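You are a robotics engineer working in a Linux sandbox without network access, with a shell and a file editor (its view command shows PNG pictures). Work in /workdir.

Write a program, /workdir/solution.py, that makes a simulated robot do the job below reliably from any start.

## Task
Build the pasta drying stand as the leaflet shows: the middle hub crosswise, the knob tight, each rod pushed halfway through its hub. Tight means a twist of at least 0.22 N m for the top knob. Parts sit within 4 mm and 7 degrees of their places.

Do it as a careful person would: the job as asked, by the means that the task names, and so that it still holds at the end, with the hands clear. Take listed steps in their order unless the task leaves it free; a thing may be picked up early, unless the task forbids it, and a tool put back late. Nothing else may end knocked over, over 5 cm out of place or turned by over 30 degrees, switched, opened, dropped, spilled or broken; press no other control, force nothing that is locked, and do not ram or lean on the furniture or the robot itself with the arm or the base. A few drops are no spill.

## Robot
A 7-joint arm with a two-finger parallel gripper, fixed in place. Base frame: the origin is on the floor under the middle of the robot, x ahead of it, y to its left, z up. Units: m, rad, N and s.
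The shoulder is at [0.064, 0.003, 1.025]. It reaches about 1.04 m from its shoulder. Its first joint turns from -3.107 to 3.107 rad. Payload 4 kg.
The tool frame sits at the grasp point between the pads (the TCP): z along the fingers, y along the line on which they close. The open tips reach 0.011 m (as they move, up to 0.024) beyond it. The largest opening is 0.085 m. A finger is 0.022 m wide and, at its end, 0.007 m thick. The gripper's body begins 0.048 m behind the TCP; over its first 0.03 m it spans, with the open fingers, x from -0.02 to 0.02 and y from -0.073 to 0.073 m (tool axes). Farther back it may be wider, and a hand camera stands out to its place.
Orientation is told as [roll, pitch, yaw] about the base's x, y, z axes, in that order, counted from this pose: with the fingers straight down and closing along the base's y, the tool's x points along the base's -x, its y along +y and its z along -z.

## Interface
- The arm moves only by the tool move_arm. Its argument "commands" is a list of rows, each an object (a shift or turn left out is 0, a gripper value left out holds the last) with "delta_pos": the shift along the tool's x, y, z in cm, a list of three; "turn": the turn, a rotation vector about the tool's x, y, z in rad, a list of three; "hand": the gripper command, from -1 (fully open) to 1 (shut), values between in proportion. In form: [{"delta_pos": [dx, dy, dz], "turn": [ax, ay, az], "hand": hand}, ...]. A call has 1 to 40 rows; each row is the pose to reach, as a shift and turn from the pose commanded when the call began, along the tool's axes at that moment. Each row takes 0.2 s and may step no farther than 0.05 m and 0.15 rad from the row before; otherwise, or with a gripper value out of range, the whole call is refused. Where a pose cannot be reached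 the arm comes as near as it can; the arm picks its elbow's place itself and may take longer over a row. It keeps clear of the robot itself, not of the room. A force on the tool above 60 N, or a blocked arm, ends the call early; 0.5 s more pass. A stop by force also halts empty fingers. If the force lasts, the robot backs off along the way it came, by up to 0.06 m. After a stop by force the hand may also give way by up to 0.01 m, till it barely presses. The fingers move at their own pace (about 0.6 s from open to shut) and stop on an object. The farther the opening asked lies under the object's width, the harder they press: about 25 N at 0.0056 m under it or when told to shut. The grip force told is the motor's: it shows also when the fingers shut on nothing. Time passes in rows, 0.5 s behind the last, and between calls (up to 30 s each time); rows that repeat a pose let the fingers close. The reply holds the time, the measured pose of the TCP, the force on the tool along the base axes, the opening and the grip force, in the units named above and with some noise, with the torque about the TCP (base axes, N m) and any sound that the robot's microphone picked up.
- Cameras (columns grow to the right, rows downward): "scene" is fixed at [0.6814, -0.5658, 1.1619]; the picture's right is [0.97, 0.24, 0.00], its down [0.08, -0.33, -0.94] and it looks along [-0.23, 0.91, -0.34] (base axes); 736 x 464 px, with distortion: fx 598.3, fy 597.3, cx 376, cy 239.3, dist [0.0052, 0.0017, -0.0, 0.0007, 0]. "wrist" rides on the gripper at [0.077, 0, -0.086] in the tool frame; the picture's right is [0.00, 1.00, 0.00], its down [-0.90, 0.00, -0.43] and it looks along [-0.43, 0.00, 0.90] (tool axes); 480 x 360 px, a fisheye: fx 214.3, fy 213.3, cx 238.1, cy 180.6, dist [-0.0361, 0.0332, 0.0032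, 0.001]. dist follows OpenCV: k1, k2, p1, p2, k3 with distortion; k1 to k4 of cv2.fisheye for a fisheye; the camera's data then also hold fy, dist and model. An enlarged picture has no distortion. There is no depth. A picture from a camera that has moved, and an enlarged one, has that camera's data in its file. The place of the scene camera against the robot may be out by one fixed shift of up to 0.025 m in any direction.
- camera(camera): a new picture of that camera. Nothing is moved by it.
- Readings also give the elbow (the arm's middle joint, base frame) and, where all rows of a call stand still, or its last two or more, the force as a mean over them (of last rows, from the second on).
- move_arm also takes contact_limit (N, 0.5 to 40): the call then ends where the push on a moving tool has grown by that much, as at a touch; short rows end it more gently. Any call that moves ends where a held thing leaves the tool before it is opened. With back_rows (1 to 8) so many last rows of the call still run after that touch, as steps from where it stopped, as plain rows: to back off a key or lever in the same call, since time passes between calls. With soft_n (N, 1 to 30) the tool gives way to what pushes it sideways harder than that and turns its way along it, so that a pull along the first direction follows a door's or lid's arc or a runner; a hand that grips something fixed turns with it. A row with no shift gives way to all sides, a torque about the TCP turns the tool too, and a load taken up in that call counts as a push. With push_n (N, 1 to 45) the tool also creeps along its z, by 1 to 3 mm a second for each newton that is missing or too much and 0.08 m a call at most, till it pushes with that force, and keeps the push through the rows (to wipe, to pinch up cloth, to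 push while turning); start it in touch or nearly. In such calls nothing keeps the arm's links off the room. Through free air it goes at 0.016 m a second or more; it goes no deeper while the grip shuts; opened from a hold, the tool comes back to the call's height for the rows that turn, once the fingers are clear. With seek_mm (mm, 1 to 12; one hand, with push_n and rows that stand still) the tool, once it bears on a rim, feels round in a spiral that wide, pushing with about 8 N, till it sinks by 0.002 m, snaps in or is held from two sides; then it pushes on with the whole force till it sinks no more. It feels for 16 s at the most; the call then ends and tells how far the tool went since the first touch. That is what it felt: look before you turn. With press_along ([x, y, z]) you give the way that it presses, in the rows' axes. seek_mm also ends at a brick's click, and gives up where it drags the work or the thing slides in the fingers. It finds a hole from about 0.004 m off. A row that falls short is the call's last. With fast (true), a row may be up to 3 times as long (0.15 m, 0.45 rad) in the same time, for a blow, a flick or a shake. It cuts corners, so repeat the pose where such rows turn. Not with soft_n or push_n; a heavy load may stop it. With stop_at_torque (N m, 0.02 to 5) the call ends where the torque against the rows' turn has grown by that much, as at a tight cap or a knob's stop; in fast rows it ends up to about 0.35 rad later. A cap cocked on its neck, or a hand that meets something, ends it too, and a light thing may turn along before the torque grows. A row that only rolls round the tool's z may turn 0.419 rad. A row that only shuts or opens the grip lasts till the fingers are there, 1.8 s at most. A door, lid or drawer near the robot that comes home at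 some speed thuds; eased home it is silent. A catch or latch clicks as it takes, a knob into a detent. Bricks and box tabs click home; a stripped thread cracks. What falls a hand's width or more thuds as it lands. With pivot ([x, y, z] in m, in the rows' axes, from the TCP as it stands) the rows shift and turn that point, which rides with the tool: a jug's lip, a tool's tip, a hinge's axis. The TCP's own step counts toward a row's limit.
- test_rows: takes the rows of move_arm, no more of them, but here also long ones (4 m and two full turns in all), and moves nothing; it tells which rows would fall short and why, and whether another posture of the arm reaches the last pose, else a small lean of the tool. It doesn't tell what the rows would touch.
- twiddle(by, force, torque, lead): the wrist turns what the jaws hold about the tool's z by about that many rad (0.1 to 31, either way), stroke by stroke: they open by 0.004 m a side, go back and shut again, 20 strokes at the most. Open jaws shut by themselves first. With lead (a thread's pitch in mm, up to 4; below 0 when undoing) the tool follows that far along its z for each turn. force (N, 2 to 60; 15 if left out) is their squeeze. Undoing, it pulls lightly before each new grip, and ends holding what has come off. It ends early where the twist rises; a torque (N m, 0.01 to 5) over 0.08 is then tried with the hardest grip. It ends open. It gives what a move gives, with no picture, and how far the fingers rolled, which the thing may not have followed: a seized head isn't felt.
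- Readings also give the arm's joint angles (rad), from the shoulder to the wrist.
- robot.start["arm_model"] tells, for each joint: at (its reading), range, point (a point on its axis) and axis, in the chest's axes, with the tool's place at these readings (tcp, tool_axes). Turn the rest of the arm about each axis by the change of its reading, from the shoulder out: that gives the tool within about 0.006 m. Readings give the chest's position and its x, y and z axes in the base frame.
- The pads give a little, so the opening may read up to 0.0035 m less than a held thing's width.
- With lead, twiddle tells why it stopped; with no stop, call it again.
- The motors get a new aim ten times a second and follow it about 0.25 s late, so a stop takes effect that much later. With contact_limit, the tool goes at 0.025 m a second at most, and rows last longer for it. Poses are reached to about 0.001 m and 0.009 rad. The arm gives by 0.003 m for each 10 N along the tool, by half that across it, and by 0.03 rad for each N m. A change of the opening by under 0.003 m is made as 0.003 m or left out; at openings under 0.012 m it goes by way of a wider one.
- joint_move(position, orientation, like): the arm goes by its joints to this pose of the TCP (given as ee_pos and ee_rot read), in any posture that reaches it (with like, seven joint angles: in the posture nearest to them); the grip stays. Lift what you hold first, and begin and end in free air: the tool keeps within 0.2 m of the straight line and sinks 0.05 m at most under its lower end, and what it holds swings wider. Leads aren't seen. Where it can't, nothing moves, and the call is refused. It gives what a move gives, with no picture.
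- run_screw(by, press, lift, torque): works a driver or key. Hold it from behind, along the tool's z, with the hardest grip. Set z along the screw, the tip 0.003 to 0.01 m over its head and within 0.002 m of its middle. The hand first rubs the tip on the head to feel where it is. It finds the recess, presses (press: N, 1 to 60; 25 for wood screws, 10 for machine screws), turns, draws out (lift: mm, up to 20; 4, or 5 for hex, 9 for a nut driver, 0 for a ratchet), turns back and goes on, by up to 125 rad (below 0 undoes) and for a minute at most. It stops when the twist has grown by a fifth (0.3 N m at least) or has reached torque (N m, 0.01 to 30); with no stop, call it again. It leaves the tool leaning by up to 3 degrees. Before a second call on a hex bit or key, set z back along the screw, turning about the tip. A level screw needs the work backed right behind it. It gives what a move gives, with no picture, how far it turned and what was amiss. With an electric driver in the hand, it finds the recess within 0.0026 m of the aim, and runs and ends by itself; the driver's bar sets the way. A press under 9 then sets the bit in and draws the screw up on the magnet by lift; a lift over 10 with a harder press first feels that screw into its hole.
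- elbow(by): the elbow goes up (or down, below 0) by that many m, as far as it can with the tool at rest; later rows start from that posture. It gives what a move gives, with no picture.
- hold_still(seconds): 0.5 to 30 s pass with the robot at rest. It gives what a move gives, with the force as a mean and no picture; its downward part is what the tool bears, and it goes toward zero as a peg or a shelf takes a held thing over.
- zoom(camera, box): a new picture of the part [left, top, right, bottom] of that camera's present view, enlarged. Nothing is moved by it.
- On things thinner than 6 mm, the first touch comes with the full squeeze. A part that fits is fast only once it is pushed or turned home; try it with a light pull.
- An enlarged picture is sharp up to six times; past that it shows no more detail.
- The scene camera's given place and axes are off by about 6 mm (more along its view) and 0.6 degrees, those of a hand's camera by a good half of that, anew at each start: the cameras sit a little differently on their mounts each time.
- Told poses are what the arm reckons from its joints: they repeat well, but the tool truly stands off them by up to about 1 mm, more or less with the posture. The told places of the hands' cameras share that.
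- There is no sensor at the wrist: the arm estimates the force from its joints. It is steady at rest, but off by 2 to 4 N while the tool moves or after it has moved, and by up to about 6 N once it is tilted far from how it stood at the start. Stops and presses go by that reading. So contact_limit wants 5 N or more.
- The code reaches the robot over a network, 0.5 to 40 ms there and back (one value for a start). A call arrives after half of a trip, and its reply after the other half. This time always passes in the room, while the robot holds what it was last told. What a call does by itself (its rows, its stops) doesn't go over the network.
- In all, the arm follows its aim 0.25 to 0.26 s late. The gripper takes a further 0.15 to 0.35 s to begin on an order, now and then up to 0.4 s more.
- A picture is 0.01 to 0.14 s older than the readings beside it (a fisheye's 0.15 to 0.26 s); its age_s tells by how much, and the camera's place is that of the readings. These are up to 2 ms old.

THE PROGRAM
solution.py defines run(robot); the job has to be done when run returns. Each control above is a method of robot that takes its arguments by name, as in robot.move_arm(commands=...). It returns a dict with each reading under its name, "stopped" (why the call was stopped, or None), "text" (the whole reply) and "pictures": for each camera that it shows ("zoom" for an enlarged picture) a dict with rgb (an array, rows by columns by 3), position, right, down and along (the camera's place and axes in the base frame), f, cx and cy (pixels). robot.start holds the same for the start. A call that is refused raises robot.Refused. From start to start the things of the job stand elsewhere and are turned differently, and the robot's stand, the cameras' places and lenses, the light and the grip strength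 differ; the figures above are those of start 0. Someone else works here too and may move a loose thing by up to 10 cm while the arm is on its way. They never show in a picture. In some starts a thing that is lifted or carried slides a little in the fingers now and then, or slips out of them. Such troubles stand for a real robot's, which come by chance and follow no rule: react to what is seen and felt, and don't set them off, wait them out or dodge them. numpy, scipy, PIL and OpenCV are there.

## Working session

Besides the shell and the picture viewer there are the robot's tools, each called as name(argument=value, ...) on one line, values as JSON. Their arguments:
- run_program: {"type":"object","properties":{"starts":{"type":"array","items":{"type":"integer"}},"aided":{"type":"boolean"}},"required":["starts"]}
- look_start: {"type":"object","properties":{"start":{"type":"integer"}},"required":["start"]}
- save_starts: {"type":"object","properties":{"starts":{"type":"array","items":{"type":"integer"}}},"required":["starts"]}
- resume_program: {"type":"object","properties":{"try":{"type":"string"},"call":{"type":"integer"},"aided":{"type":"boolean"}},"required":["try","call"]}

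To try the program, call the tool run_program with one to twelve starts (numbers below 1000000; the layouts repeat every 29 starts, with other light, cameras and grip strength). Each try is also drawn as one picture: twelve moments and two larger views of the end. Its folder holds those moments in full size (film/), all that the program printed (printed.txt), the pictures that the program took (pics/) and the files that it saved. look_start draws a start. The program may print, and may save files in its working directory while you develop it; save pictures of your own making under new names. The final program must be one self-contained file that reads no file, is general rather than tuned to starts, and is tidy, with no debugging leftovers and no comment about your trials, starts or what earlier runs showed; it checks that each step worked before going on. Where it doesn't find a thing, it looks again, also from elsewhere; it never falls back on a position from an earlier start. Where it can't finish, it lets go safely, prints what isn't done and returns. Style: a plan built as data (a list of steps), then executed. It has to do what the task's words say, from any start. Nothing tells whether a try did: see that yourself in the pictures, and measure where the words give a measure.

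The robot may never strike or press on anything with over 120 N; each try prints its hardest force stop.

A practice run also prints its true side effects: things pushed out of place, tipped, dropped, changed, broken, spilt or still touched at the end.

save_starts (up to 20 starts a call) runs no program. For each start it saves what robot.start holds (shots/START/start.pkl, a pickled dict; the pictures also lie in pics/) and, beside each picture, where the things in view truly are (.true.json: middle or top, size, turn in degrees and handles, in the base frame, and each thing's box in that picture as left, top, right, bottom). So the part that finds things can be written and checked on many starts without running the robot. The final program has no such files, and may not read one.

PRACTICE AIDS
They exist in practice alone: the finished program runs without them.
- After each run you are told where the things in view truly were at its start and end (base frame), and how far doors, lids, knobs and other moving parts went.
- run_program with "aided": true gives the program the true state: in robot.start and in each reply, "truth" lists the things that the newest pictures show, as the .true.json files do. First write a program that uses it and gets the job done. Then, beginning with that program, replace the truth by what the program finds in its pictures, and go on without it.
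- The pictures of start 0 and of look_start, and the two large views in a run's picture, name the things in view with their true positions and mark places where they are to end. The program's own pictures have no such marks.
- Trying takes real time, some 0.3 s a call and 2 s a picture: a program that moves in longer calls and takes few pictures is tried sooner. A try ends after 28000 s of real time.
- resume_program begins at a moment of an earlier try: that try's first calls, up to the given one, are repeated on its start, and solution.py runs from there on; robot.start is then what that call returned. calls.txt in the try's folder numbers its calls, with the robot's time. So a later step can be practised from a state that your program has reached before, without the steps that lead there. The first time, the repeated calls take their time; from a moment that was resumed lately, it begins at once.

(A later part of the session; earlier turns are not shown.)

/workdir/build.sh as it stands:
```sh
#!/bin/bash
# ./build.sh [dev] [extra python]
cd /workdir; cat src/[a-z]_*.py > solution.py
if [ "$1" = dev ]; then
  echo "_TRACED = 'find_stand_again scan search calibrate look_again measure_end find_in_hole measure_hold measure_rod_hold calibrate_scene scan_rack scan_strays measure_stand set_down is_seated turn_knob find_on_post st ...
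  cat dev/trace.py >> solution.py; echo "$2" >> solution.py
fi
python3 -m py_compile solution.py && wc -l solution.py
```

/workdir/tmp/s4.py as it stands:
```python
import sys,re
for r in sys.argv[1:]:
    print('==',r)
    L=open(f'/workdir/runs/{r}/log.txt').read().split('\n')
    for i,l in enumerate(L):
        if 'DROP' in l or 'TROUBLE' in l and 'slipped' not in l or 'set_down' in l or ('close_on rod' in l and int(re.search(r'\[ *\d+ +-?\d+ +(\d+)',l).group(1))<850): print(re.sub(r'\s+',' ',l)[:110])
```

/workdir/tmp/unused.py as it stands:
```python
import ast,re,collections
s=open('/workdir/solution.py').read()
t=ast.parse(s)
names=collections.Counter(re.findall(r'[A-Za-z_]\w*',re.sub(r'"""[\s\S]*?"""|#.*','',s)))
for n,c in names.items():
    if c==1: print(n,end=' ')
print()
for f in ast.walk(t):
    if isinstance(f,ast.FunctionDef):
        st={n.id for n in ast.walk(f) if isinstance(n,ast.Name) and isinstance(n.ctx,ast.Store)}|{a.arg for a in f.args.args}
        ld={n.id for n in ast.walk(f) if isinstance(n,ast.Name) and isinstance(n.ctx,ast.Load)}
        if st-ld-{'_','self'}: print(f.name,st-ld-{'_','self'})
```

View /workdir/runs/036_start216/film.png

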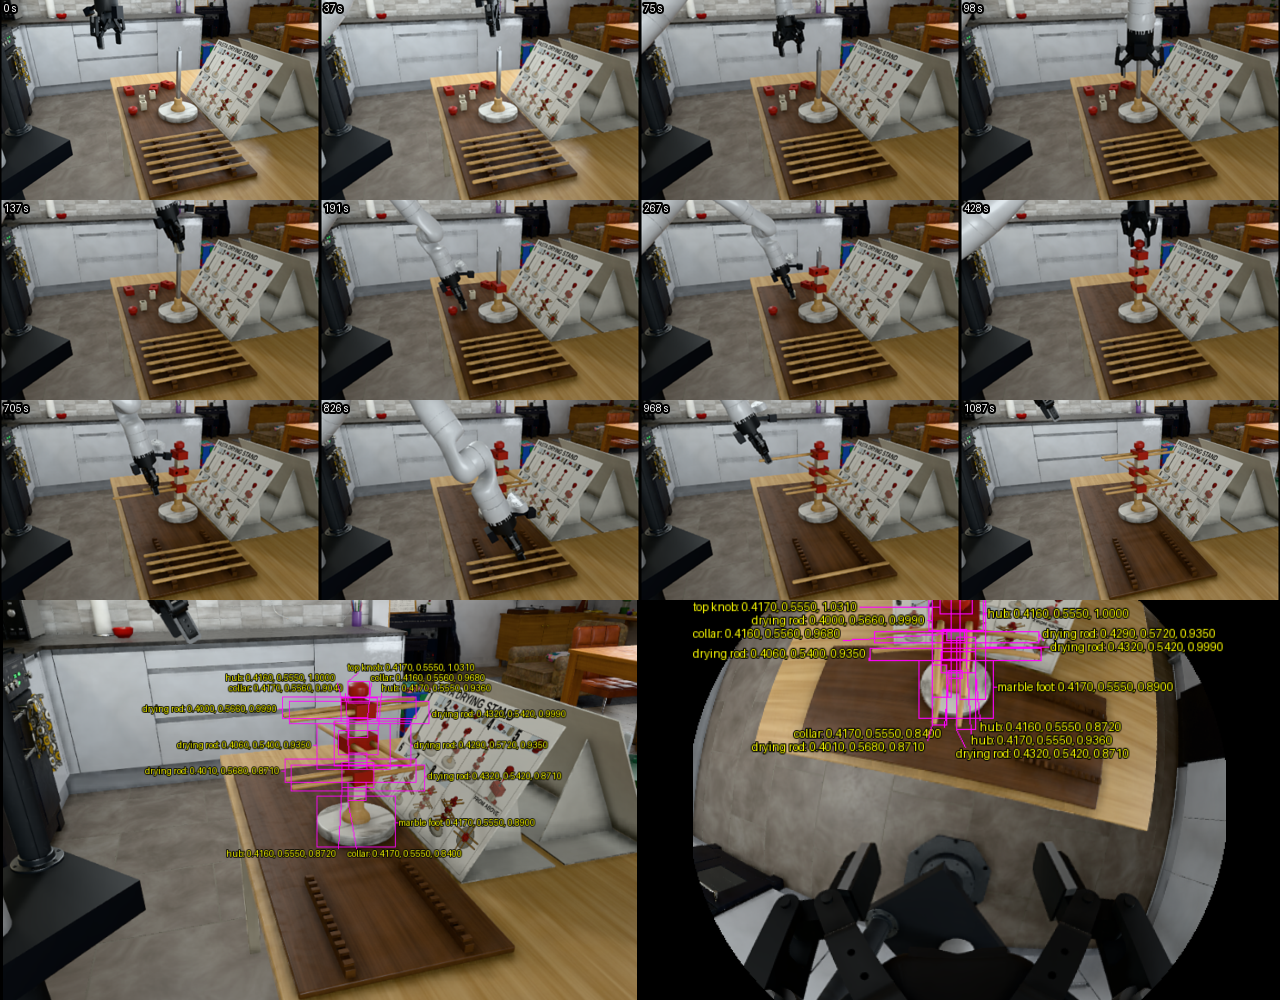

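```bash
cd /workdir && python3 tmp/s4.py 036_start216 036_start245 036_start274 036_start303 036_start207 036_start236 036_start265 036_start294; for s in 216 303 207; do echo == $s; grep -n -i "turn_knob\|twiddle" runs/036_start$s/log.txt | cut -c1-220; done; sed -n 1,90p dev/trace.py
```

```text
== 036_start216
 594.2 #312 close_on rod [520 394 784] [45 0 16] w 0.010 cost 5.95
 668.1 #370 close_on rod [546 368 784] [45 0 16] w 0.010 cost 7.01
 743.2 #428 close_on rod [572 342 784] [45 0 16] w 0.010 cost 8.09
 823.3 #487 close_on rod [597 315 783] [45 0 25] w 0.010 cost 8.93
 908.5 #548 close_on rod [623 288 783] [45 0 25] w 0.010 cost 9.98
 990.4 #610 close_on rod [650 262 783] [45 0 25] w 0.010 cost 11.01
== 036_start245
 601.0 #321 close_on rod [521 395 782] [45 0 16] w 0.010 cost 5.91
 674.6 #377 close_on rod [547 369 782] [45 0 16] w 0.010 cost 6.99
 747.8 #432 close_on rod [573 342 782] [45 0 16] w 0.010 cost 8.06
 828.1 #492 close_on rod [598 315 782] [45 0 25] w 0.010 cost 8.93
 913.4 #552 close_on rod [624 289 782] [45 0 25] w 0.010 cost 10.00
 994.5 #613 close_on rod [650 262 782] [45 0 25] w 0.010 cost 11.01
== 036_start274
 580.0 #311 close_on rod [520 394 782] [45 0 16] w 0.010 cost 5.95
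 653.6 #367 close_on rod [546 368 782] [45 0 16] w 0.010 cost 6.99
 726.6 #422 close_on rod [572 342 782] [45 0 16] w 0.010 cost 8.06
 833.6 #502 close_on rod [597 314 781] [45 0 25] w 0.010 cost 9.04
 917.8 #562 close_on rod [623 288 781] [45 0 25] w 0.010 cost 10.02
 999.2 #624 close_on rod [649 262 781] [45 0 25] w 0.010 cost 11.00
== 036_start303
 606.2 #325 close_on rod [521 395 783] [45 0 16] w 0.010 cost 5.98
 676.7 #379 close_on rod [546 368 785] [45 0 16] w 0.010 cost 7.07
 749.2 #435 close_on rod [573 342 783] [45 0 16] w 0.010 cost 8.09
 833.4 #499 close_on rod [597 314 782] [45 0 25] w 0.010 cost 9.01
 859.4 #519 close_on rod [613 330 782] [45 0 25] w 0.010 cost 8.81
 942.0 #579 close_on rod [623 288 782] [45 0 25] w 0.010 cost 10.01
1022.1 #640 close_on rod [650 262 782] [45 0 25] w 0.010 cost 11.01
== 036_start207
 619.6 #323 close_on rod [600 318 782] [45 0 25] w 0.010 cost 6.08
 694.5 #379 close_on rod [625 291 784] [45 0 25] w 0.010 cost 7.17
 768.6 #435 close_on rod [652 266 782] [45 0 25] w 0.010 cost 8.18
 847.7 #493 close_on rod [677 239 784] [45 0 25] w 0.010 cost 9.29
 929.7 #552 close_on rod [704 213 782] [45 0 25] w 0.010 cost 10.36
1010.9 #611 close_on rod [730 187 782] [45 0 25] w 0.010 cost 11.39
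== 036_start236
 618.9 #332 close_on rod [599 320 781] [45 0 25] w 0.010 cost 5.95
 697.8 #392 close_on rod [626 293 781] [45 0 25] w 0.010 cost 7.01
 775.8 #451 close_on rod [652 267 781] [45 0 25] w 0.010 cost 8.19
 857.3 #510 close_on rod [677 241 783] [45 0 25] w 0.010 cost 9.27
 936.6 #568 close_on rod [704 215 781] [45 0 25] w 0.010 cost 10.33
1014.0 #628 close_on rod [730 189 781] [45 0 25] w 0.010 cost 11.35
== 036_start265
 354.4 #252 set_down 
 694.5 #369 close_on rod [600 320 781] [45 0 25] w 0.010 cost 6.06
 802.9 #450 close_on rod [625 293 783] [45 0 25] w 0.010 cost 7.10
 876.0 #504 close_on rod [652 268 781] [45 0 25] w 0.010 cost 8.19
 959.3 #566 close_on rod [678 241 783] [45 0 25] w 0.010 cost 9.28
1037.1 #622 close_on rod [704 215 781] [45 0 25] w 0.010 cost 10.43
1119.6 #684 close_on rod [731 189 781] [45 0 25] w 0.010 cost 11.39
== 036_start294
 597.1 #313 close_on rod [600 320 783] [45 0 25] w 0.010 cost 6.00
 677.2 #374 close_on rod [627 295 783] [45 0 25] w 0.010 cost 7.01
 750.9 #428 close_on rod [652 268 783] [45 0 25] w 0.010 cost 8.13
 827.6 #483 close_on rod [678 242 783] [45 0 25] w 0.010 cost 9.22
 909.1 #542 close_on rod [705 215 783] [45 0 25] w 0.010 cost 10.31
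 990.0 #602 close_on rod [731 189 783] [45 0 25] w 0.010 cost 11.40
== 216
205: 358.3 #274   turn_knob 
206: 427.9 #280    !! twiddle  None [0.4165, 0.5547, 1.0445] 0.0545 15.184 [1.033, 0.963, 0.178, 0.318, -0.138, 1.824, -2.594]
207: 434.4 #281   turn_knob 
208: 504.3 #288    !! twiddle  None [0.4162, 0.5547, 1.044] 0.0548 15.359 [1.028, 0.958, 0.176, 0.333, -0.147, 1.815, -2.761]
209: 510.8 #289   turn_knob 
210: 569.8 #296    !! twiddle the twist at the wrist rose to the torque asked for None [0.4166, 0.5546, 1.0462] 0.0545 7.749 [0.991, 0.97, -0.037, 0.304, 0.03, 1.829, -0.724]
== 303
212: 379.1 #290   turn_knob 
213: 450.6 #293    !! twiddle  None [0.4165, 0.5544, 1.0439] 0.0547 15.359 [1.019, 0.976, 0.183, 0.293, -0.169, 1.847, -2.761]
214: 457.1 #294   turn_knob 
215: 526.9 #301    !! twiddle  None [0.4164, 0.5549, 1.0424] 0.0547 15.184 [1.033, 0.974, 0.176, 0.304, -0.133, 1.836, -2.604]
216: 533.4 #302   turn_knob 
217: 583.2 #309    !! twiddle the twist at the wrist rose to the torque asked for None [0.4165, 0.5564, 1.0432] 0.0544 7.784 [1.0, 1.011, 0.005, 0.22, -0.002, 1.885, -0.754]
== 207
207: 394.5 #287   turn_knob 
208: 464.7 #294    !! twiddle  None [0.4846, 0.4873, 1.044] 0.0552 15.184 [0.894, 0.939, 0.195, 0.374, -0.15, 1.827, -2.587]
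209: 471.3 #295   turn_knob 
210: 540.8 #302    !! twiddle  None [0.4851, 0.4873, 1.0432] 0.0549 15.359 [0.878, 0.967, 0.202, 0.314, -0.183, 1.871, -2.749]
211: 547.3 #303   turn_knob 
212: 596.4 #307    !! twiddle the twist at the wrist rose to the torque asked for None [0.4849, 0.4872, 1.045] 0.0555 7.749 [0.857, 0.956, 0.031, 0.333, -0.028, 1.85, -0.866]


# ---- dev tracing
import pickle as _pickle, time as _time, traceback as _tb, sys as _sys
np.set_printoptions(precision=1, suppress=True, linewidth=200)
_L = open('log.txt', 'w'); _Q = open('q.txt', 'w'); _S = dict(t=0, n=0, depth=0, truth=None, job=None, views=[], t0=_time.time(), quiet=0)
_NAMES = {'marble foot': 'foot', 'collar': 'collar', 'hub': 'hub', 'top knob': 'knob', 'drying rod': 'rod'}
def _log(*a): print('%6.1f #%d %s' % (_S['t'], _S['n'], ' ' * _S['depth']), *a, file=_L, flush=True)
def _err(thing):
    T = [t for t in _S['truth'] or [] if _NAMES.get(t['name']) == thing.kind]
    if not T: return ''
    c = lambda t: np.array(t['centre']) - (0.138 * Z if thing.kind == 'foot' else 0)
    t = min(T, key=lambda t: norm(c(t) - thing.position))
    extra = ''
    if thing.kind == 'rod' and 'foot_top_z' in t:
        lo, hi = t['foot_top_z']; ends = sorted(thing.position[2] + s * 0.14 * thing.axis[2] for s in (-1, 1))
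        extra = ' ends %s' % (np.array([ends[0] - lo - 0.005, ends[1] - hi + 0.005]) * 1000)
    return 'err %s tilt %s' % ((thing.position - c(t)) * 1000, t['tilt']) + extra
class _Robot:
    def __init__(s, r): s.r, s.start, s.Refused = r, r.start, r.Refused
    def __getattr__(s, name):
        def call(**kw):
            _S['n'] += 1; r = getattr(s.r, name)(**kw); _S['t'] = r.get('t', _S['t'])
            if r.get('truth'): _S['truth'] = r['truth']
            if r.get('stopped') or r.get('heard') or name == 'twiddle':
                _log('!!', name, (r.get('stopped') or '').replace('the force on the tool changed by as much as was asked', 'CONTACT').split(';')[0], r.get('heard'), r.get('ee_pos'), r.get('grip_width'), r.get('fingers rolled', ''), r.get('joint angles') if name == 'twiddle' else '')
            if name in ('move_arm', 'joint_move', 'elbow', 'twiddle'):
                print(_S['n'], name, len(kw.get('commands', ())), r.get('ee_pos'), r.get('joint angles'), r.get('contact_force'), r.get('grip_width'), [l for l in r['text'].split('\n') if 'out of reach' in l], file=_Q, flush=True)
            if name in ('camera', 'zoom'): _S['pic'] = list(r['pictures'].values())[0]
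            return r
        return call
def _wrap(cls, name, show=lambda a: ''):
    f = getattr(cls, name)
    def g(self, *a, **k):
        _log(name, show(a)); _S['depth'] += 1
        try: return f(self, *a, **k)
        except Trouble as e:
            if not getattr(e, 'seen', 0): _log('TROUBLE', e); e.seen = 1
            raise
        finally: _S['depth'] -= 1
    setattr(cls, name, g)
_P = lambda p: '%s %s' % (np.round(p[:3] * 1000).astype(int), np.round(np.degrees(p[3:])).astype(int))
_wrap(Scout, 'go', lambda a: _P(a[0]))
_wrap(Job, 'carry_out', lambda a: '===== %s (real %d)' % (a[0].what, _time.time() - _S['t0']))
_wrap(Hand, 'close_on', lambda a: '%s %s w %.3f cost %.2f' % (a[0].part.kind, _P(a[0].pose), a[0].width, a[0].cost))
for _n in _TRACED: _wrap(next(c for c in (Scout, Hand, Job) if _n in c.__dict__), _n)
def _keep(f):
    def g(self, *a):
        v = f(self, *a); p = dict(_S['pic']); p['png'] = cv2.imencode('.jpg', p.pop('rgb'), [1, 96])[1].tobytes(); v.number = len(_S['views']); _S['view'] = v
        _S['views'].append(dict(name=self.name, pic=p, place=v.tool.copy(), mount=v.mount.copy(), width=v.width, truth=_S['truth'], n=_S['n'], fits=[]))
        return v
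    return g
Camera.wide, Camera.close_up = _keep(Camera.wide), _keep(Camera.close_up)
def _note(what, thing, first, view, score, others):
    view = np.atleast_1d(view)[-1]
    _log('%s v%d %s %.2f' % (what, view.number, thing.kind, score), thing.position * 1000, 'moved', (thing.position - first[:3, 3]) * 1000,
         np.degrees(turn_of(thing.place @ inverse(first))), _err(thing))
    _S['views'][view.number]['fits'].append(dict(kind=thing.kind, place=thing.place.copy(), first=first, score=score, mount=view.mount.copy(), others=[(o.kind, o.place.copy()) for o in others]))
_fit, _best_fit, _identify = fit, best_fit, identify
def fit(thing, views, spread, others=(), *a, **k):
    first = thing.place.copy(); score = _fit(thing, views, spread, others, *a, **k)
    _S.setdefault('fits', []).append((thing.position.copy(), score))
    if not _S['quiet']: _note('fit', thing, first, views, score, others)
    return score
def best_fit(guesses, views, spread, others=(), **k):
    view = views
    first = guesses[len(guesses) // 2].place.copy() if guesses else None
    _S['quiet'] += 1; thing, score = _best_fit(guesses, view, spread, others, **k); _S['quiet'] -= 1
    if thing and not _S['quiet']: _note('best/%d' % len(guesses), thing, first, view, score, others)
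    return thing, score
def identify(view, kinds, position, heights, others):
    _S['quiet'] += 1; thing, score = _identify(view, kinds, position, heights, others); _S['quiet'] -= 1
    if thing: _note('identify', thing, frame(position), view, score, others)
    return thing, score
_mh = Hand.measure_hold
def _mh2(self):
    self.room.in_sight(); first = self.arm.place @ self.room.hold; _S['quiet'] += 1; _S['fits'] = []
    try: _mh(self)
    finally: _S['quiet'] -= 1
    t = Thing(self.room.held.kind, self.arm.place @ self.room.hold)
    _note('hold', t, first, _S['view'], min(_S['fits'], key=lambda f: norm(f[0] - t.position))[1], self.room.in_sight(self.room.held))
Hand.measure_hold = _mh2
_run = run
def run(robot):
    try: _run(_Robot(robot))
    except Exception: _log(_tb.format_exc()); print(_tb.format_exc()[-600:])
    finally: _pickle.dump(_S['views'], open('views.pkl', 'wb')); _log('real', _time.time() - _S['t0'])
```

```bash
cd /workdir && cat src/e_vision.py src/f_find.py
```

```text
# ---------------------------------------------------------------- fitting shapes to pictures

STILL = np.zeros(6)


class Lens:
    """Maps points in a camera's own frame to pixels, and pixels back to rays."""

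    def __init__(self, picture):
        self.size = np.array(picture["rgb"].shape[1::-1])
        self.focal = np.array([picture["f"], picture.get("fy", picture["f"])])
        self.centre = np.array([picture["cx"], picture["cy"]])
        self.angles = np.linspace(0, 1.45, 2000)
        self.radii = np.tan(self.angles)
        if picture.get("model") == "fisheye":
            self.radii = self.angles * np.polyval([*picture["dist"][::-1], 1], self.angles ** 2)

    def pixels(self, points):
        angle = np.arctan2(norm(points[..., :2]), points[..., 2])
        radius = np.interp(angle, self.angles, self.radii)
        return unit(points[..., :2]) * radius[..., None] * self.focal + self.centre

    def rays(self, pixels):
        flat = (pixels - self.centre) / self.focal
        angle = np.interp(norm(flat), self.radii, self.angles)[..., None]
        return np.concatenate([unit(flat) * np.sin(angle), np.cos(angle)], -1)


def sample(image, pixels):
    """The image's values at a two-dimensional array of pixels."""
    return cv2.remap(image, pixels.astype(np.float32), None, cv2.INTER_LINEAR,
                     borderMode=cv2.BORDER_REPLICATE)


def blur(image, sigma):
    return cv2.GaussianBlur(image, (0, 0), sigma)


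class View:
    """A picture, with the tool's place and opening and the camera's place against the tool."""

    def __init__(self, picture, tool, mount, width):
        self.lens, self.tool, self.mount, self.width = Lens(picture), tool, mount, width
        self.rgb = blur(picture["rgb"].astype(np.float32), 0.7)
        red, green, blue = np.log(blur(self.rgb, 0.7) + 8).transpose(2, 0, 1)
        self.tints = {"red": red - green - 0.6 * np.abs(green - blue),
                      "pale": 1.3 * green + 0.5 * blue - 1.5 * red,
                      "wood": green + 0.8 * (red - blue), "light": green, "dark": -green}

    @property
    def place(self):
        return self.tool @ self.mount

    @property
    def eye(self):
        return self.place[:3, 3]

    def pixels(self, points):
        return self.lens.pixels(placed(inverse(self.place), points))

    def on_level(self, pixels, height):
        """The points at a height that these pixels show."""
        rays = self.lens.rays(pixels) @ self.place[:3, :3].T
        return self.eye + rays * (height - self.eye[2]) / np.minimum(rays[..., 2:], -0.05)

    def shows(self, points, others=()):
        """Which points lie in the picture, and behind neither the hand nor other things."""
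        pixels = self.pixels(points)
        seen = ((pixels > 2) & (pixels < self.lens.size - 3)).all(-1)
        seen &= (placed(inverse(self.place), points)[:, 2] > 0.35 * norm(points - self.eye))
        middles, radii = hand_balls(self.width)
        ahead = norm(middles - self.mount[:3, 3]) > 0.045
        middles, radii = placed(self.tool, middles[ahead]) - self.eye, radii[ahead]
        reached = unit(points - self.eye) @ middles.T
        depth = np.clip(reached, 0, norm(points - self.eye)[:, None])
        miss = norm(middles) ** 2 - 2 * depth * reached + depth ** 2
        seen &= (miss > (radii + 0.001) ** 2).all(1)
        for other in others:
            seen &= ~other.hides(points, self.eye)
        return seen


def trace(loop, eye, spacing):
    """Evenly spaced points on a loop as the eye sees it, and its normals there."""
    ends = np.roll(loop, -1, 0)
    rays = (loop + ends) / 2 - eye
    lengths = norm(np.cross(ends - loop, unit(rays))) / norm(rays)
    marks = np.r_[0, np.cumsum(lengths)]
    at = np.arange(spacing / 2, marks[-1 if len(loop) > 2 else 1], spacing)
    leg = np.searchsorted(marks, at) - 1
    share = ((at - marks[leg]) / lengths[leg])[:, None]
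    points = loop[leg] + share * (ends - loop)[leg]
    return points, unit(np.cross((ends - loop)[leg], points - eye))


class Outline:
    """Points on the edges of a thing that a view should show. Marks count less than rims."""

    def __init__(self, thing, view, others=(), spacing=5):
        eye = placed(inverse(thing.place), view.eye)
        points, normals, colours, worths = [], [], [], []
        for solid in thing.solids:
            loops = [(solid.rim(eye), solid.fillet, solid.colour, 1.0)]
            loops += [(loop, 0, None, 0.5) for loop, faces in solid.marks
                      if np.min(faces @ unit(eye - loop[0])) > 0.25]
            for loop, fillet, colour, worth in loops:
                at, normal = trace(loop, eye, spacing / view.lens.focal[0])
                free = np.ones(len(at), bool)
                for other in thing.solids:
                    if other is not solid:
                        free &= ~other.hides(at, eye, 0.0005)
                points.append((at + fillet * normal)[free])
                normals.append(normal[free])
                colours += [colour] * free.sum()
                worths += [worth] * free.sum()
        points, normals = np.vstack(points), np.vstack(normals)
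        others = [other for other in others if other is not thing]
        seen = view.shows(placed(thing.place, points), others)
        self.thing, self.view = thing, view
        self.points, self.worths = points[seen], np.array(worths)[seen]
        self.colours = np.array(colours, object)[seen]
        self.scale = view.lens.focal[0] / np.median(norm(self.points - eye)) if seen.any() else 0
        self.pixels = view.pixels(placed(thing.place, self.points))
        beside = view.pixels(placed(thing.place, self.points + 1e-4 * normals[seen]))
        self.normals = unit(beside - self.pixels)

    def match(self, reach):
        """Finds the likeliest edge across each point, within reach (pixels)."""
        steps = np.arange(-int(2 * reach) - 3, int(2 * reach) + 4)
        across = self.pixels[:, None] + steps[:, None] * self.normals[:, None]
        aside = (self.normals @ [[0, 1.5], [-1.5, 0]])[:, None]
        strips = [sample(self.view.rgb, across + side * aside) for side in (-1, 0, 1)]
        colours = np.mean(strips, axis=0)
        lengthwise = norm(strips[2] - strips[0]) / 3
        strength = np.maximum(norm(np.gradient(colours, axis=1)) - lengthwise, 0)
        appeal = np.sqrt(strength) * np.exp(-0.5 * (steps / reach) ** 2)
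        for colour in set(self.colours) - {None}:
            mine = self.colours == colour
            tint = sample(self.view.tints[colour], across[mine])
            drop = np.roll(tint, 2, 1) - np.roll(tint, -2, 1)
            appeal[mine] *= np.clip(drop / 0.2, 0.25, 1)
        peaks = (strength >= np.roll(strength, 1, 1)) & (strength > np.roll(strength, -1, 1))
        best = 2 + np.argmax((appeal * peaks)[:, 2:-2], axis=1)
        before, top, after = (strength[np.arange(len(best)), best + step] for step in (-1, 0, 1))
        shift = np.clip(0.5 * (before - after) / np.minimum(before - 2 * top + after, -1e-6), -1, 1)
        self.offsets = steps[best] + shift
        self.weights = self.worths * np.clip((top - 1.5) / 4, 0, 1)
        return self

    def misses(self):
        """How far (pixels) the points lie from their edges, with the thing where it is now."""
        points = placed(inverse(self.view.place) @ self.thing.place, self.points)
        shifts = self.view.lens.pixels(points) - self.pixels
        return np.sum(shifts * self.normals, 1) - self.offsets


def fit(thing, views, spread, others=(), axes=np.eye(3), reach=0.004, mount_spread=STILL,
        landmarks=()):
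    """Moves a thing till its outline lies on the edges in a view or more; tells how much does.

    spread tells how far it may shift along the axes and turn about them. With mount_spread,
    the camera's place is adjusted too, by the thing and by the landmarks.
    """
    spread = np.r_[spread, mount_spread]
    free = np.flatnonzero(spread)
    first, change = thing.place, np.zeros(12)
    mounts = {view: view.mount for view in np.atleast_1d(views)}

    def misses(change):
        thing.place = nudged(first, change[:6], axes)
        for view, mount in mounts.items():
            view.mount = nudged(mount, change[6:], np.eye(3))
        return np.concatenate([outline.misses() for outline in outlines])

    for narrowing in (1, 0.7, 0.5, 0.3, 0.15, 0.08, 0, 0):
        outlines = [Outline(each, view, others) for each in (thing, *landmarks) for view in mounts]
        outlines = [outline for outline in outlines if len(outline.points) > 10]
        if not outlines:
            return 0.0
        windows = []
        for outline in outlines:
            least = max(2, 0.0005 * outline.scale)
            window = np.clip(narrowing * reach * outline.scale, least, 40)
            windows.append(np.full(len(outline.match(window).points), window))
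        trust = np.concatenate([outline.weights for outline in outlines])
        miss = misses(change)
        slopes = np.transpose([(misses(change + 1e-3 * spread * np.eye(12)[i]) - miss) / 1e-3
                               for i in free])
        step, tolerance = np.zeros(len(free)), np.concatenate(windows) / 2
        for _ in range(6):
            left = (miss + slopes @ step) / tolerance
            weights = trust / (1 + left ** 2) ** 2 / (10 * tolerance ** 2)
            step = np.linalg.solve(slopes.T * weights @ slopes + np.eye(len(free)),
                                   -slopes.T * weights @ miss - change[free] / spread[free])
        change[free] += step * spread[free]
        miss = misses(change)
    agreement = trust * np.exp(-0.5 * (miss / (1.5 * tolerance)) ** 2)
    return float(agreement.sum() / max(sum(outline.worths.sum() for outline in outlines), 40))


# ---------------------------------------------------------------- searching pictures

def edge_field(image, sigma):
    """The image's slope, scaled so that every clear edge has nearly unit length."""
    slope = np.stack(np.gradient(blur(image, sigma))[::-1], -1)
    return slope / (norm(slope) + 0.06 / sigma)[..., None]


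def grid(span, step, axes=(X, Y)):
    """Shifts on a square grid along two axes."""
    steps = np.arange(-round(span / step), round(span / step) + 1) * step
    return np.array(list(itertools.product(steps, steps))) @ axes


def likeliest(guesses, view, shifts, others=(), count=3):
    """The few guesses that match the view best, each moved by its best shift.

    A thing's rim is matched by its colour; a pale thing on the pale foot, by any edges.
    """
    position, colour = guesses[0].position, guesses[0].solids[0].colour
    stands_out = colour != "pale" or all(other.distance(position) > 0.025
                                         for other in others if other.kind == "foot")
    step = norm(shifts[1] - shifts[0]) * view.lens.focal[0] / norm(position - view.eye)
    sigma = max(1.0, 0.6 * step)
    field, ranked = edge_field(view.tints[colour if stands_out else "light"], sigma), []
    for guess in guesses:
        outline = Outline(guess, view, others, spacing=max(5, 2 * sigma))
        mine = (outline.colours == colour) | (not stands_out)
        if mine.sum() < 12:
            continue
        pixels = view.pixels(placed(guess.place, outline.points[mine]) + shifts[:, None])
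        inward = -np.sum(sample(field, pixels) * outline.normals[mine], axis=-1)
        inward *= ((pixels > 0) & (pixels < view.lens.size)).all(-1)
        scores = np.mean(np.maximum(inward, 0) ** 3 if stands_out else np.abs(inward), axis=1)
        ranked.append((scores.max(), guess.moved(shifts[scores.argmax()])))
    return [thing for _, thing in sorted(ranked, key=lambda pair: -pair[0])[:count]]


def best_fit(guesses, views, spread, others=(), **options):
    """Fits every guess; gives the best one and its score."""
    scores = [fit(guess, views, spread, others, **options) for guess in guesses]
    return (guesses[int(np.argmax(scores))], max(scores)) if guesses else (None, 0.0)


class Map:
    """What a view shows of one level, as seen from straight above."""

    def __init__(self, view, height, cell, others=()):
        steps = np.arange(-1.2, 1.2, cell / (view.eye[2] - height)) * (view.eye[2] - height)
        x, y = np.meshgrid(steps + view.eye[0], steps + view.eye[1])
        self.points = np.dstack([x, y, np.full_like(x, height)])
        beyond = view.eye + 1.5 * (self.points[1::3, 1::3] - view.eye)
        seen = view.shows(beyond.reshape(-1, 3), others).reshape(beyond.shape[:2])
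        seen = cv2.resize(seen.astype(np.float32), x.shape, interpolation=cv2.INTER_NEAREST)
        self.seen = cv2.erode(seen, np.ones((5, 5), np.uint8))
        pixels = view.pixels(self.points)
        self.tints = {name: sample(tint, pixels) for name, tint in view.tints.items()}


def peaks(scores, apart, least):
    """The indices of the local maxima above least, the highest first."""
    highest = cv2.dilate(scores, np.ones((2 * apart + 1,) * 2, np.uint8))
    found = np.argwhere((scores >= highest) & (scores > least))
    return [tuple(at) for at in sorted(found, key=lambda at: -scores[tuple(at)])]


def spot_feet(view):
    """Guesses at the foot: pale discs, whose size tells how far below they are."""
    depth, cell = 0.5, 0.003
    above = Map(view, view.eye[2] - depth, cell)
    field = edge_field(above.tints["pale"], 1.2) * above.seen[..., None]
    radii, scores = np.arange(16, 45), []
    for radius in radii:
        offsets = np.dstack(np.meshgrid(*[np.arange(-radius - 1, radius + 2)] * 2))
        ring = np.maximum(1 - np.abs(norm(offsets) - radius), 0)
        kernel = -unit(offsets) * (ring / ring.sum())[..., None]
        scores.append(sum(cv2.filter2D(field[..., i], -1, kernel[..., i]) for i in (0, 1)))
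    guesses = []
    for at in peaks(np.max(scores, axis=0), 10, 0.4)[:3]:
        scale = SHAPES["foot"][0].half[0] / (cell * radii[np.argmax(scores, axis=0)[at]])
        top = view.eye + scale * (above.points[at] - view.eye)
        guesses.append(Thing("foot", frame(top - DISC_TOP * Z)))
    return guesses


def spot_leaflet(view, foot):
    """The leaflet that stands near the foot and faces the camera, and its score."""
    guesses = [Thing("leaflet", frame(foot.position + 0.25 * toward(heading) - 0.0065 * Z,
                                      (heading - QUARTER) * Z) @ frame(turn=-0.523 * X))
               for heading in np.arange(0, 2 * np.pi, 0.1)]
    guesses = [guess for guess in guesses if guess.place[:3, 1] @ (view.eye - guess.position) < 0]
    return best_fit(likeliest(guesses, view, grid(0.24, 0.012), [foot]), view,
                    [0.03, 0.03, 0.002, 0, 0, 0.1], [foot], reach=0.02)


def spot_board(view, foot, others):
    """The board that the foot stands on, and its score."""
    guesses = [Thing("board", frame(foot.position + along * toward(heading), heading * Z))
               for heading in np.arange(0, np.pi, 0.05) for along in (-0.2, 0, 0.2)]
    choose = partial(best_fit, views=view, spread=[0.03, 0.03, 0, 0, 0, 0.1], others=others)
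    board, score = choose(likeliest(guesses, view, grid(0.12, 0.012), others), reach=0.02)
    if board:
        return choose([board.moved(0.008 * step * board.place[:3, 0]) for step in range(-3, 4)])
    return board, score


def spot_blobs(view, colour, height, others):
    """Places where something of a part's size stands out by its colour, the clearest first."""
    above = Map(view, height, 0.003, others)
    tint = above.tints[colour] + (0.6 * above.tints["light"] if colour == "pale" else 0)
    level = blur(tint * above.seen, 2.5) / (blur(above.seen, 2.5) + 1e-3)
    ring = [np.roll(np.where(above.seen, level, np.nan), at, (0, 1))
            for at in np.round(circle(13, count=12)[:, :2]).astype(int)]
    ring = np.sort(ring, axis=0)
    rank = (0.7 * np.isfinite(ring).sum(0)).astype(int)
    scores = np.nan_to_num(level - np.take_along_axis(ring, rank[None], 0)[0]) * above.seen
    return [above.points[at] for at in peaks(blur(scores.astype(np.float32), 1.5), 5, 0.1)]


def resting(kind, position, height):
    """Every way in which a part can rest at a position on a top of that height."""
    ways = {"collar": [(0 * X, QUARTER), (QUARTER * X, np.pi)],
            "hub": [(0 * X, np.pi), (QUARTER * X, np.pi), (QUARTER * Y, np.pi)],
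            "knob": [(0 * X, 0.1), (np.pi * X, 0.1), (QUARTER * X, 2 * np.pi)]}[kind]
    for tip, period in ways:
        lift = np.abs(frame(turn=tip)[2, :3]) @ SIZE[kind] / 2
        for heading in np.arange(0, period, np.pi / 16):
            yield Thing(kind, frame([*position[:2], height + lift], heading * Z) @ frame(turn=tip))


def identify(view, kinds, position, heights, others):
    """The part that rests near a position on one of these heights, and its score."""
    guesses = []
    for height in heights:
        seen_at = view.on_level(view.pixels(position), height + 0.022)
        guesses += likeliest([guess for kind in kinds for guess in resting(kind, seen_at, height)],
                             view, grid(0.03, 0.003), others)
    part, score = best_fit(guesses, view, [0.005, 0.005, 0.002, 0, 0, 0.15], others)
    if 0.3 < score < 0.8:
        leaning = [guess.moved(0.005 * Z, 0.3 * toward(heading))
                   for guess in guesses for heading in np.arange(4) * QUARTER]
        other, better = best_fit(leaning, view, [0.01] * 3 + [0.3] * 3, others, reach=0.006)
        if better > max(0.8, score + 0.1):
            part, score = other, better
    return part, score if part and view.shows(part.corners, others).mean() > 0.55 else 0.0


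def spot_rods(view, height, others):
    """Guesses at rods: light stripes of a rod's size, the clearest first."""
    cell = 0.002
    above = Map(view, height, cell, others)
    size, length = above.seen.shape, round(SIZE["rod"][2] / cell)
    along = np.r_[np.full(10, -1.0), np.ones(length + 1), np.full(10, -1.0)][None] / length
    angles, scores = np.arange(0, 180, 1.5), []
    for angle in angles:
        turn = cv2.getRotationMatrix2D((size[0] / 2, size[1] / 2), angle, 1)
        light = cv2.blur(cv2.warpAffine(above.tints["wood"], turn, size), (3, 3))
        ridge = light - np.maximum(np.roll(light, 4, 0), np.roll(light, -4, 0))
        ridge = ridge / (np.abs(ridge) + 0.1) * cv2.warpAffine(above.seen, turn, size)
        stripe = cv2.filter2D(np.maximum(ridge, 0), -1, along, borderType=cv2.BORDER_CONSTANT)
        scores.append(cv2.warpAffine(stripe, cv2.invertAffineTransform(turn), size))
    guesses, best = [], np.argmax(scores, axis=0)
    for at in peaks(np.max(scores, axis=0), 4, 0.15):
        rod = Thing("rod", rod_frame(above.points[at], toward(np.radians(angles[best[at]]))))
        if all(other.distance(rod.points_along([-0.07, 0, 0.07])).mean() > 0.008
               for other in guesses):
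            guesses.append(rod)
    return guesses[:12]


def lookalikes(stripe, eye, heights):
    """The rods, with their ends at these heights, that the eye sees along the same stripe."""
    rays = stripe.points_along(ROD_ENDS) - eye
    pairs = [eye + rays * ((np.array(pair) - eye[2]) / rays[:, 2])[:, None]
             for pair in itertools.product(heights, repeat=2)]
    return [Thing("rod", rod_frame((one + other) / 2, other - one)) for one, other in pairs]


def shows_end(rod, view, others):
    """Whether the view has an edge across the rod where one of its ends should be."""
    outline = Outline(rod, view, others, spacing=1.5)
    if not outline.scale:
        return False
    is_sharp = (outline.match(3).weights > 0.5) & (np.abs(outline.offsets) < 2)
    tips = [is_sharp[np.abs(outline.points[:, 2] - end) < 0.002] for end in ROD_ENDS]
    return any(len(tip) > 2 and tip.mean() > 0.6 for tip in tips)
```

```bash
cd /workdir && ./build.sh && python3 tmp/unused.py; rm -rf tmp/src_run36; cp -r src tmp/src_run36; tail -5 solution.py; grep -n "open(\|pickle\|truth\|_log" solution.py
```

```text
2003 solution.py
collections functools numpy scipy spatial transform ndim as_rotvec tile extend endpoint combinations convexHull returnPoints ceil arm_model tcp ee_rot ee_pos grip_width apply delta_pos hold_still seconds joint_move orientation fy cx cy tan fisheye polyval dist remap INTER_LINEAR borderMode BORDER_REPLICATE GaussianBlur log cumsum searchsorted object median set flatnonzero atleast_1d solve full_like resize interpolation INTER_NEAREST erode dilate argwhere nan sort isfinite nan_to_num take_along_axis getRotationMatrix2D borderType BORDER_CONSTANT invertAffineTransform radians Exception made was down setter diff slipped should argsort s map fromkeys random default_rng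 iter close keeps moving integers can taken copy multiply onto twiddle force lead has too into its cannot gripped isinstance find crosswise third screw tight push see that every still draw run enumerate Not done join The built 
        if not job.carry_out(step):
            job.carry_out(PLAN[-1])
            print("Not done: " + "; ".join(left.what for left in PLAN[number:-1] or PLAN[-1:]))
            return
    print("The stand is built.")
```

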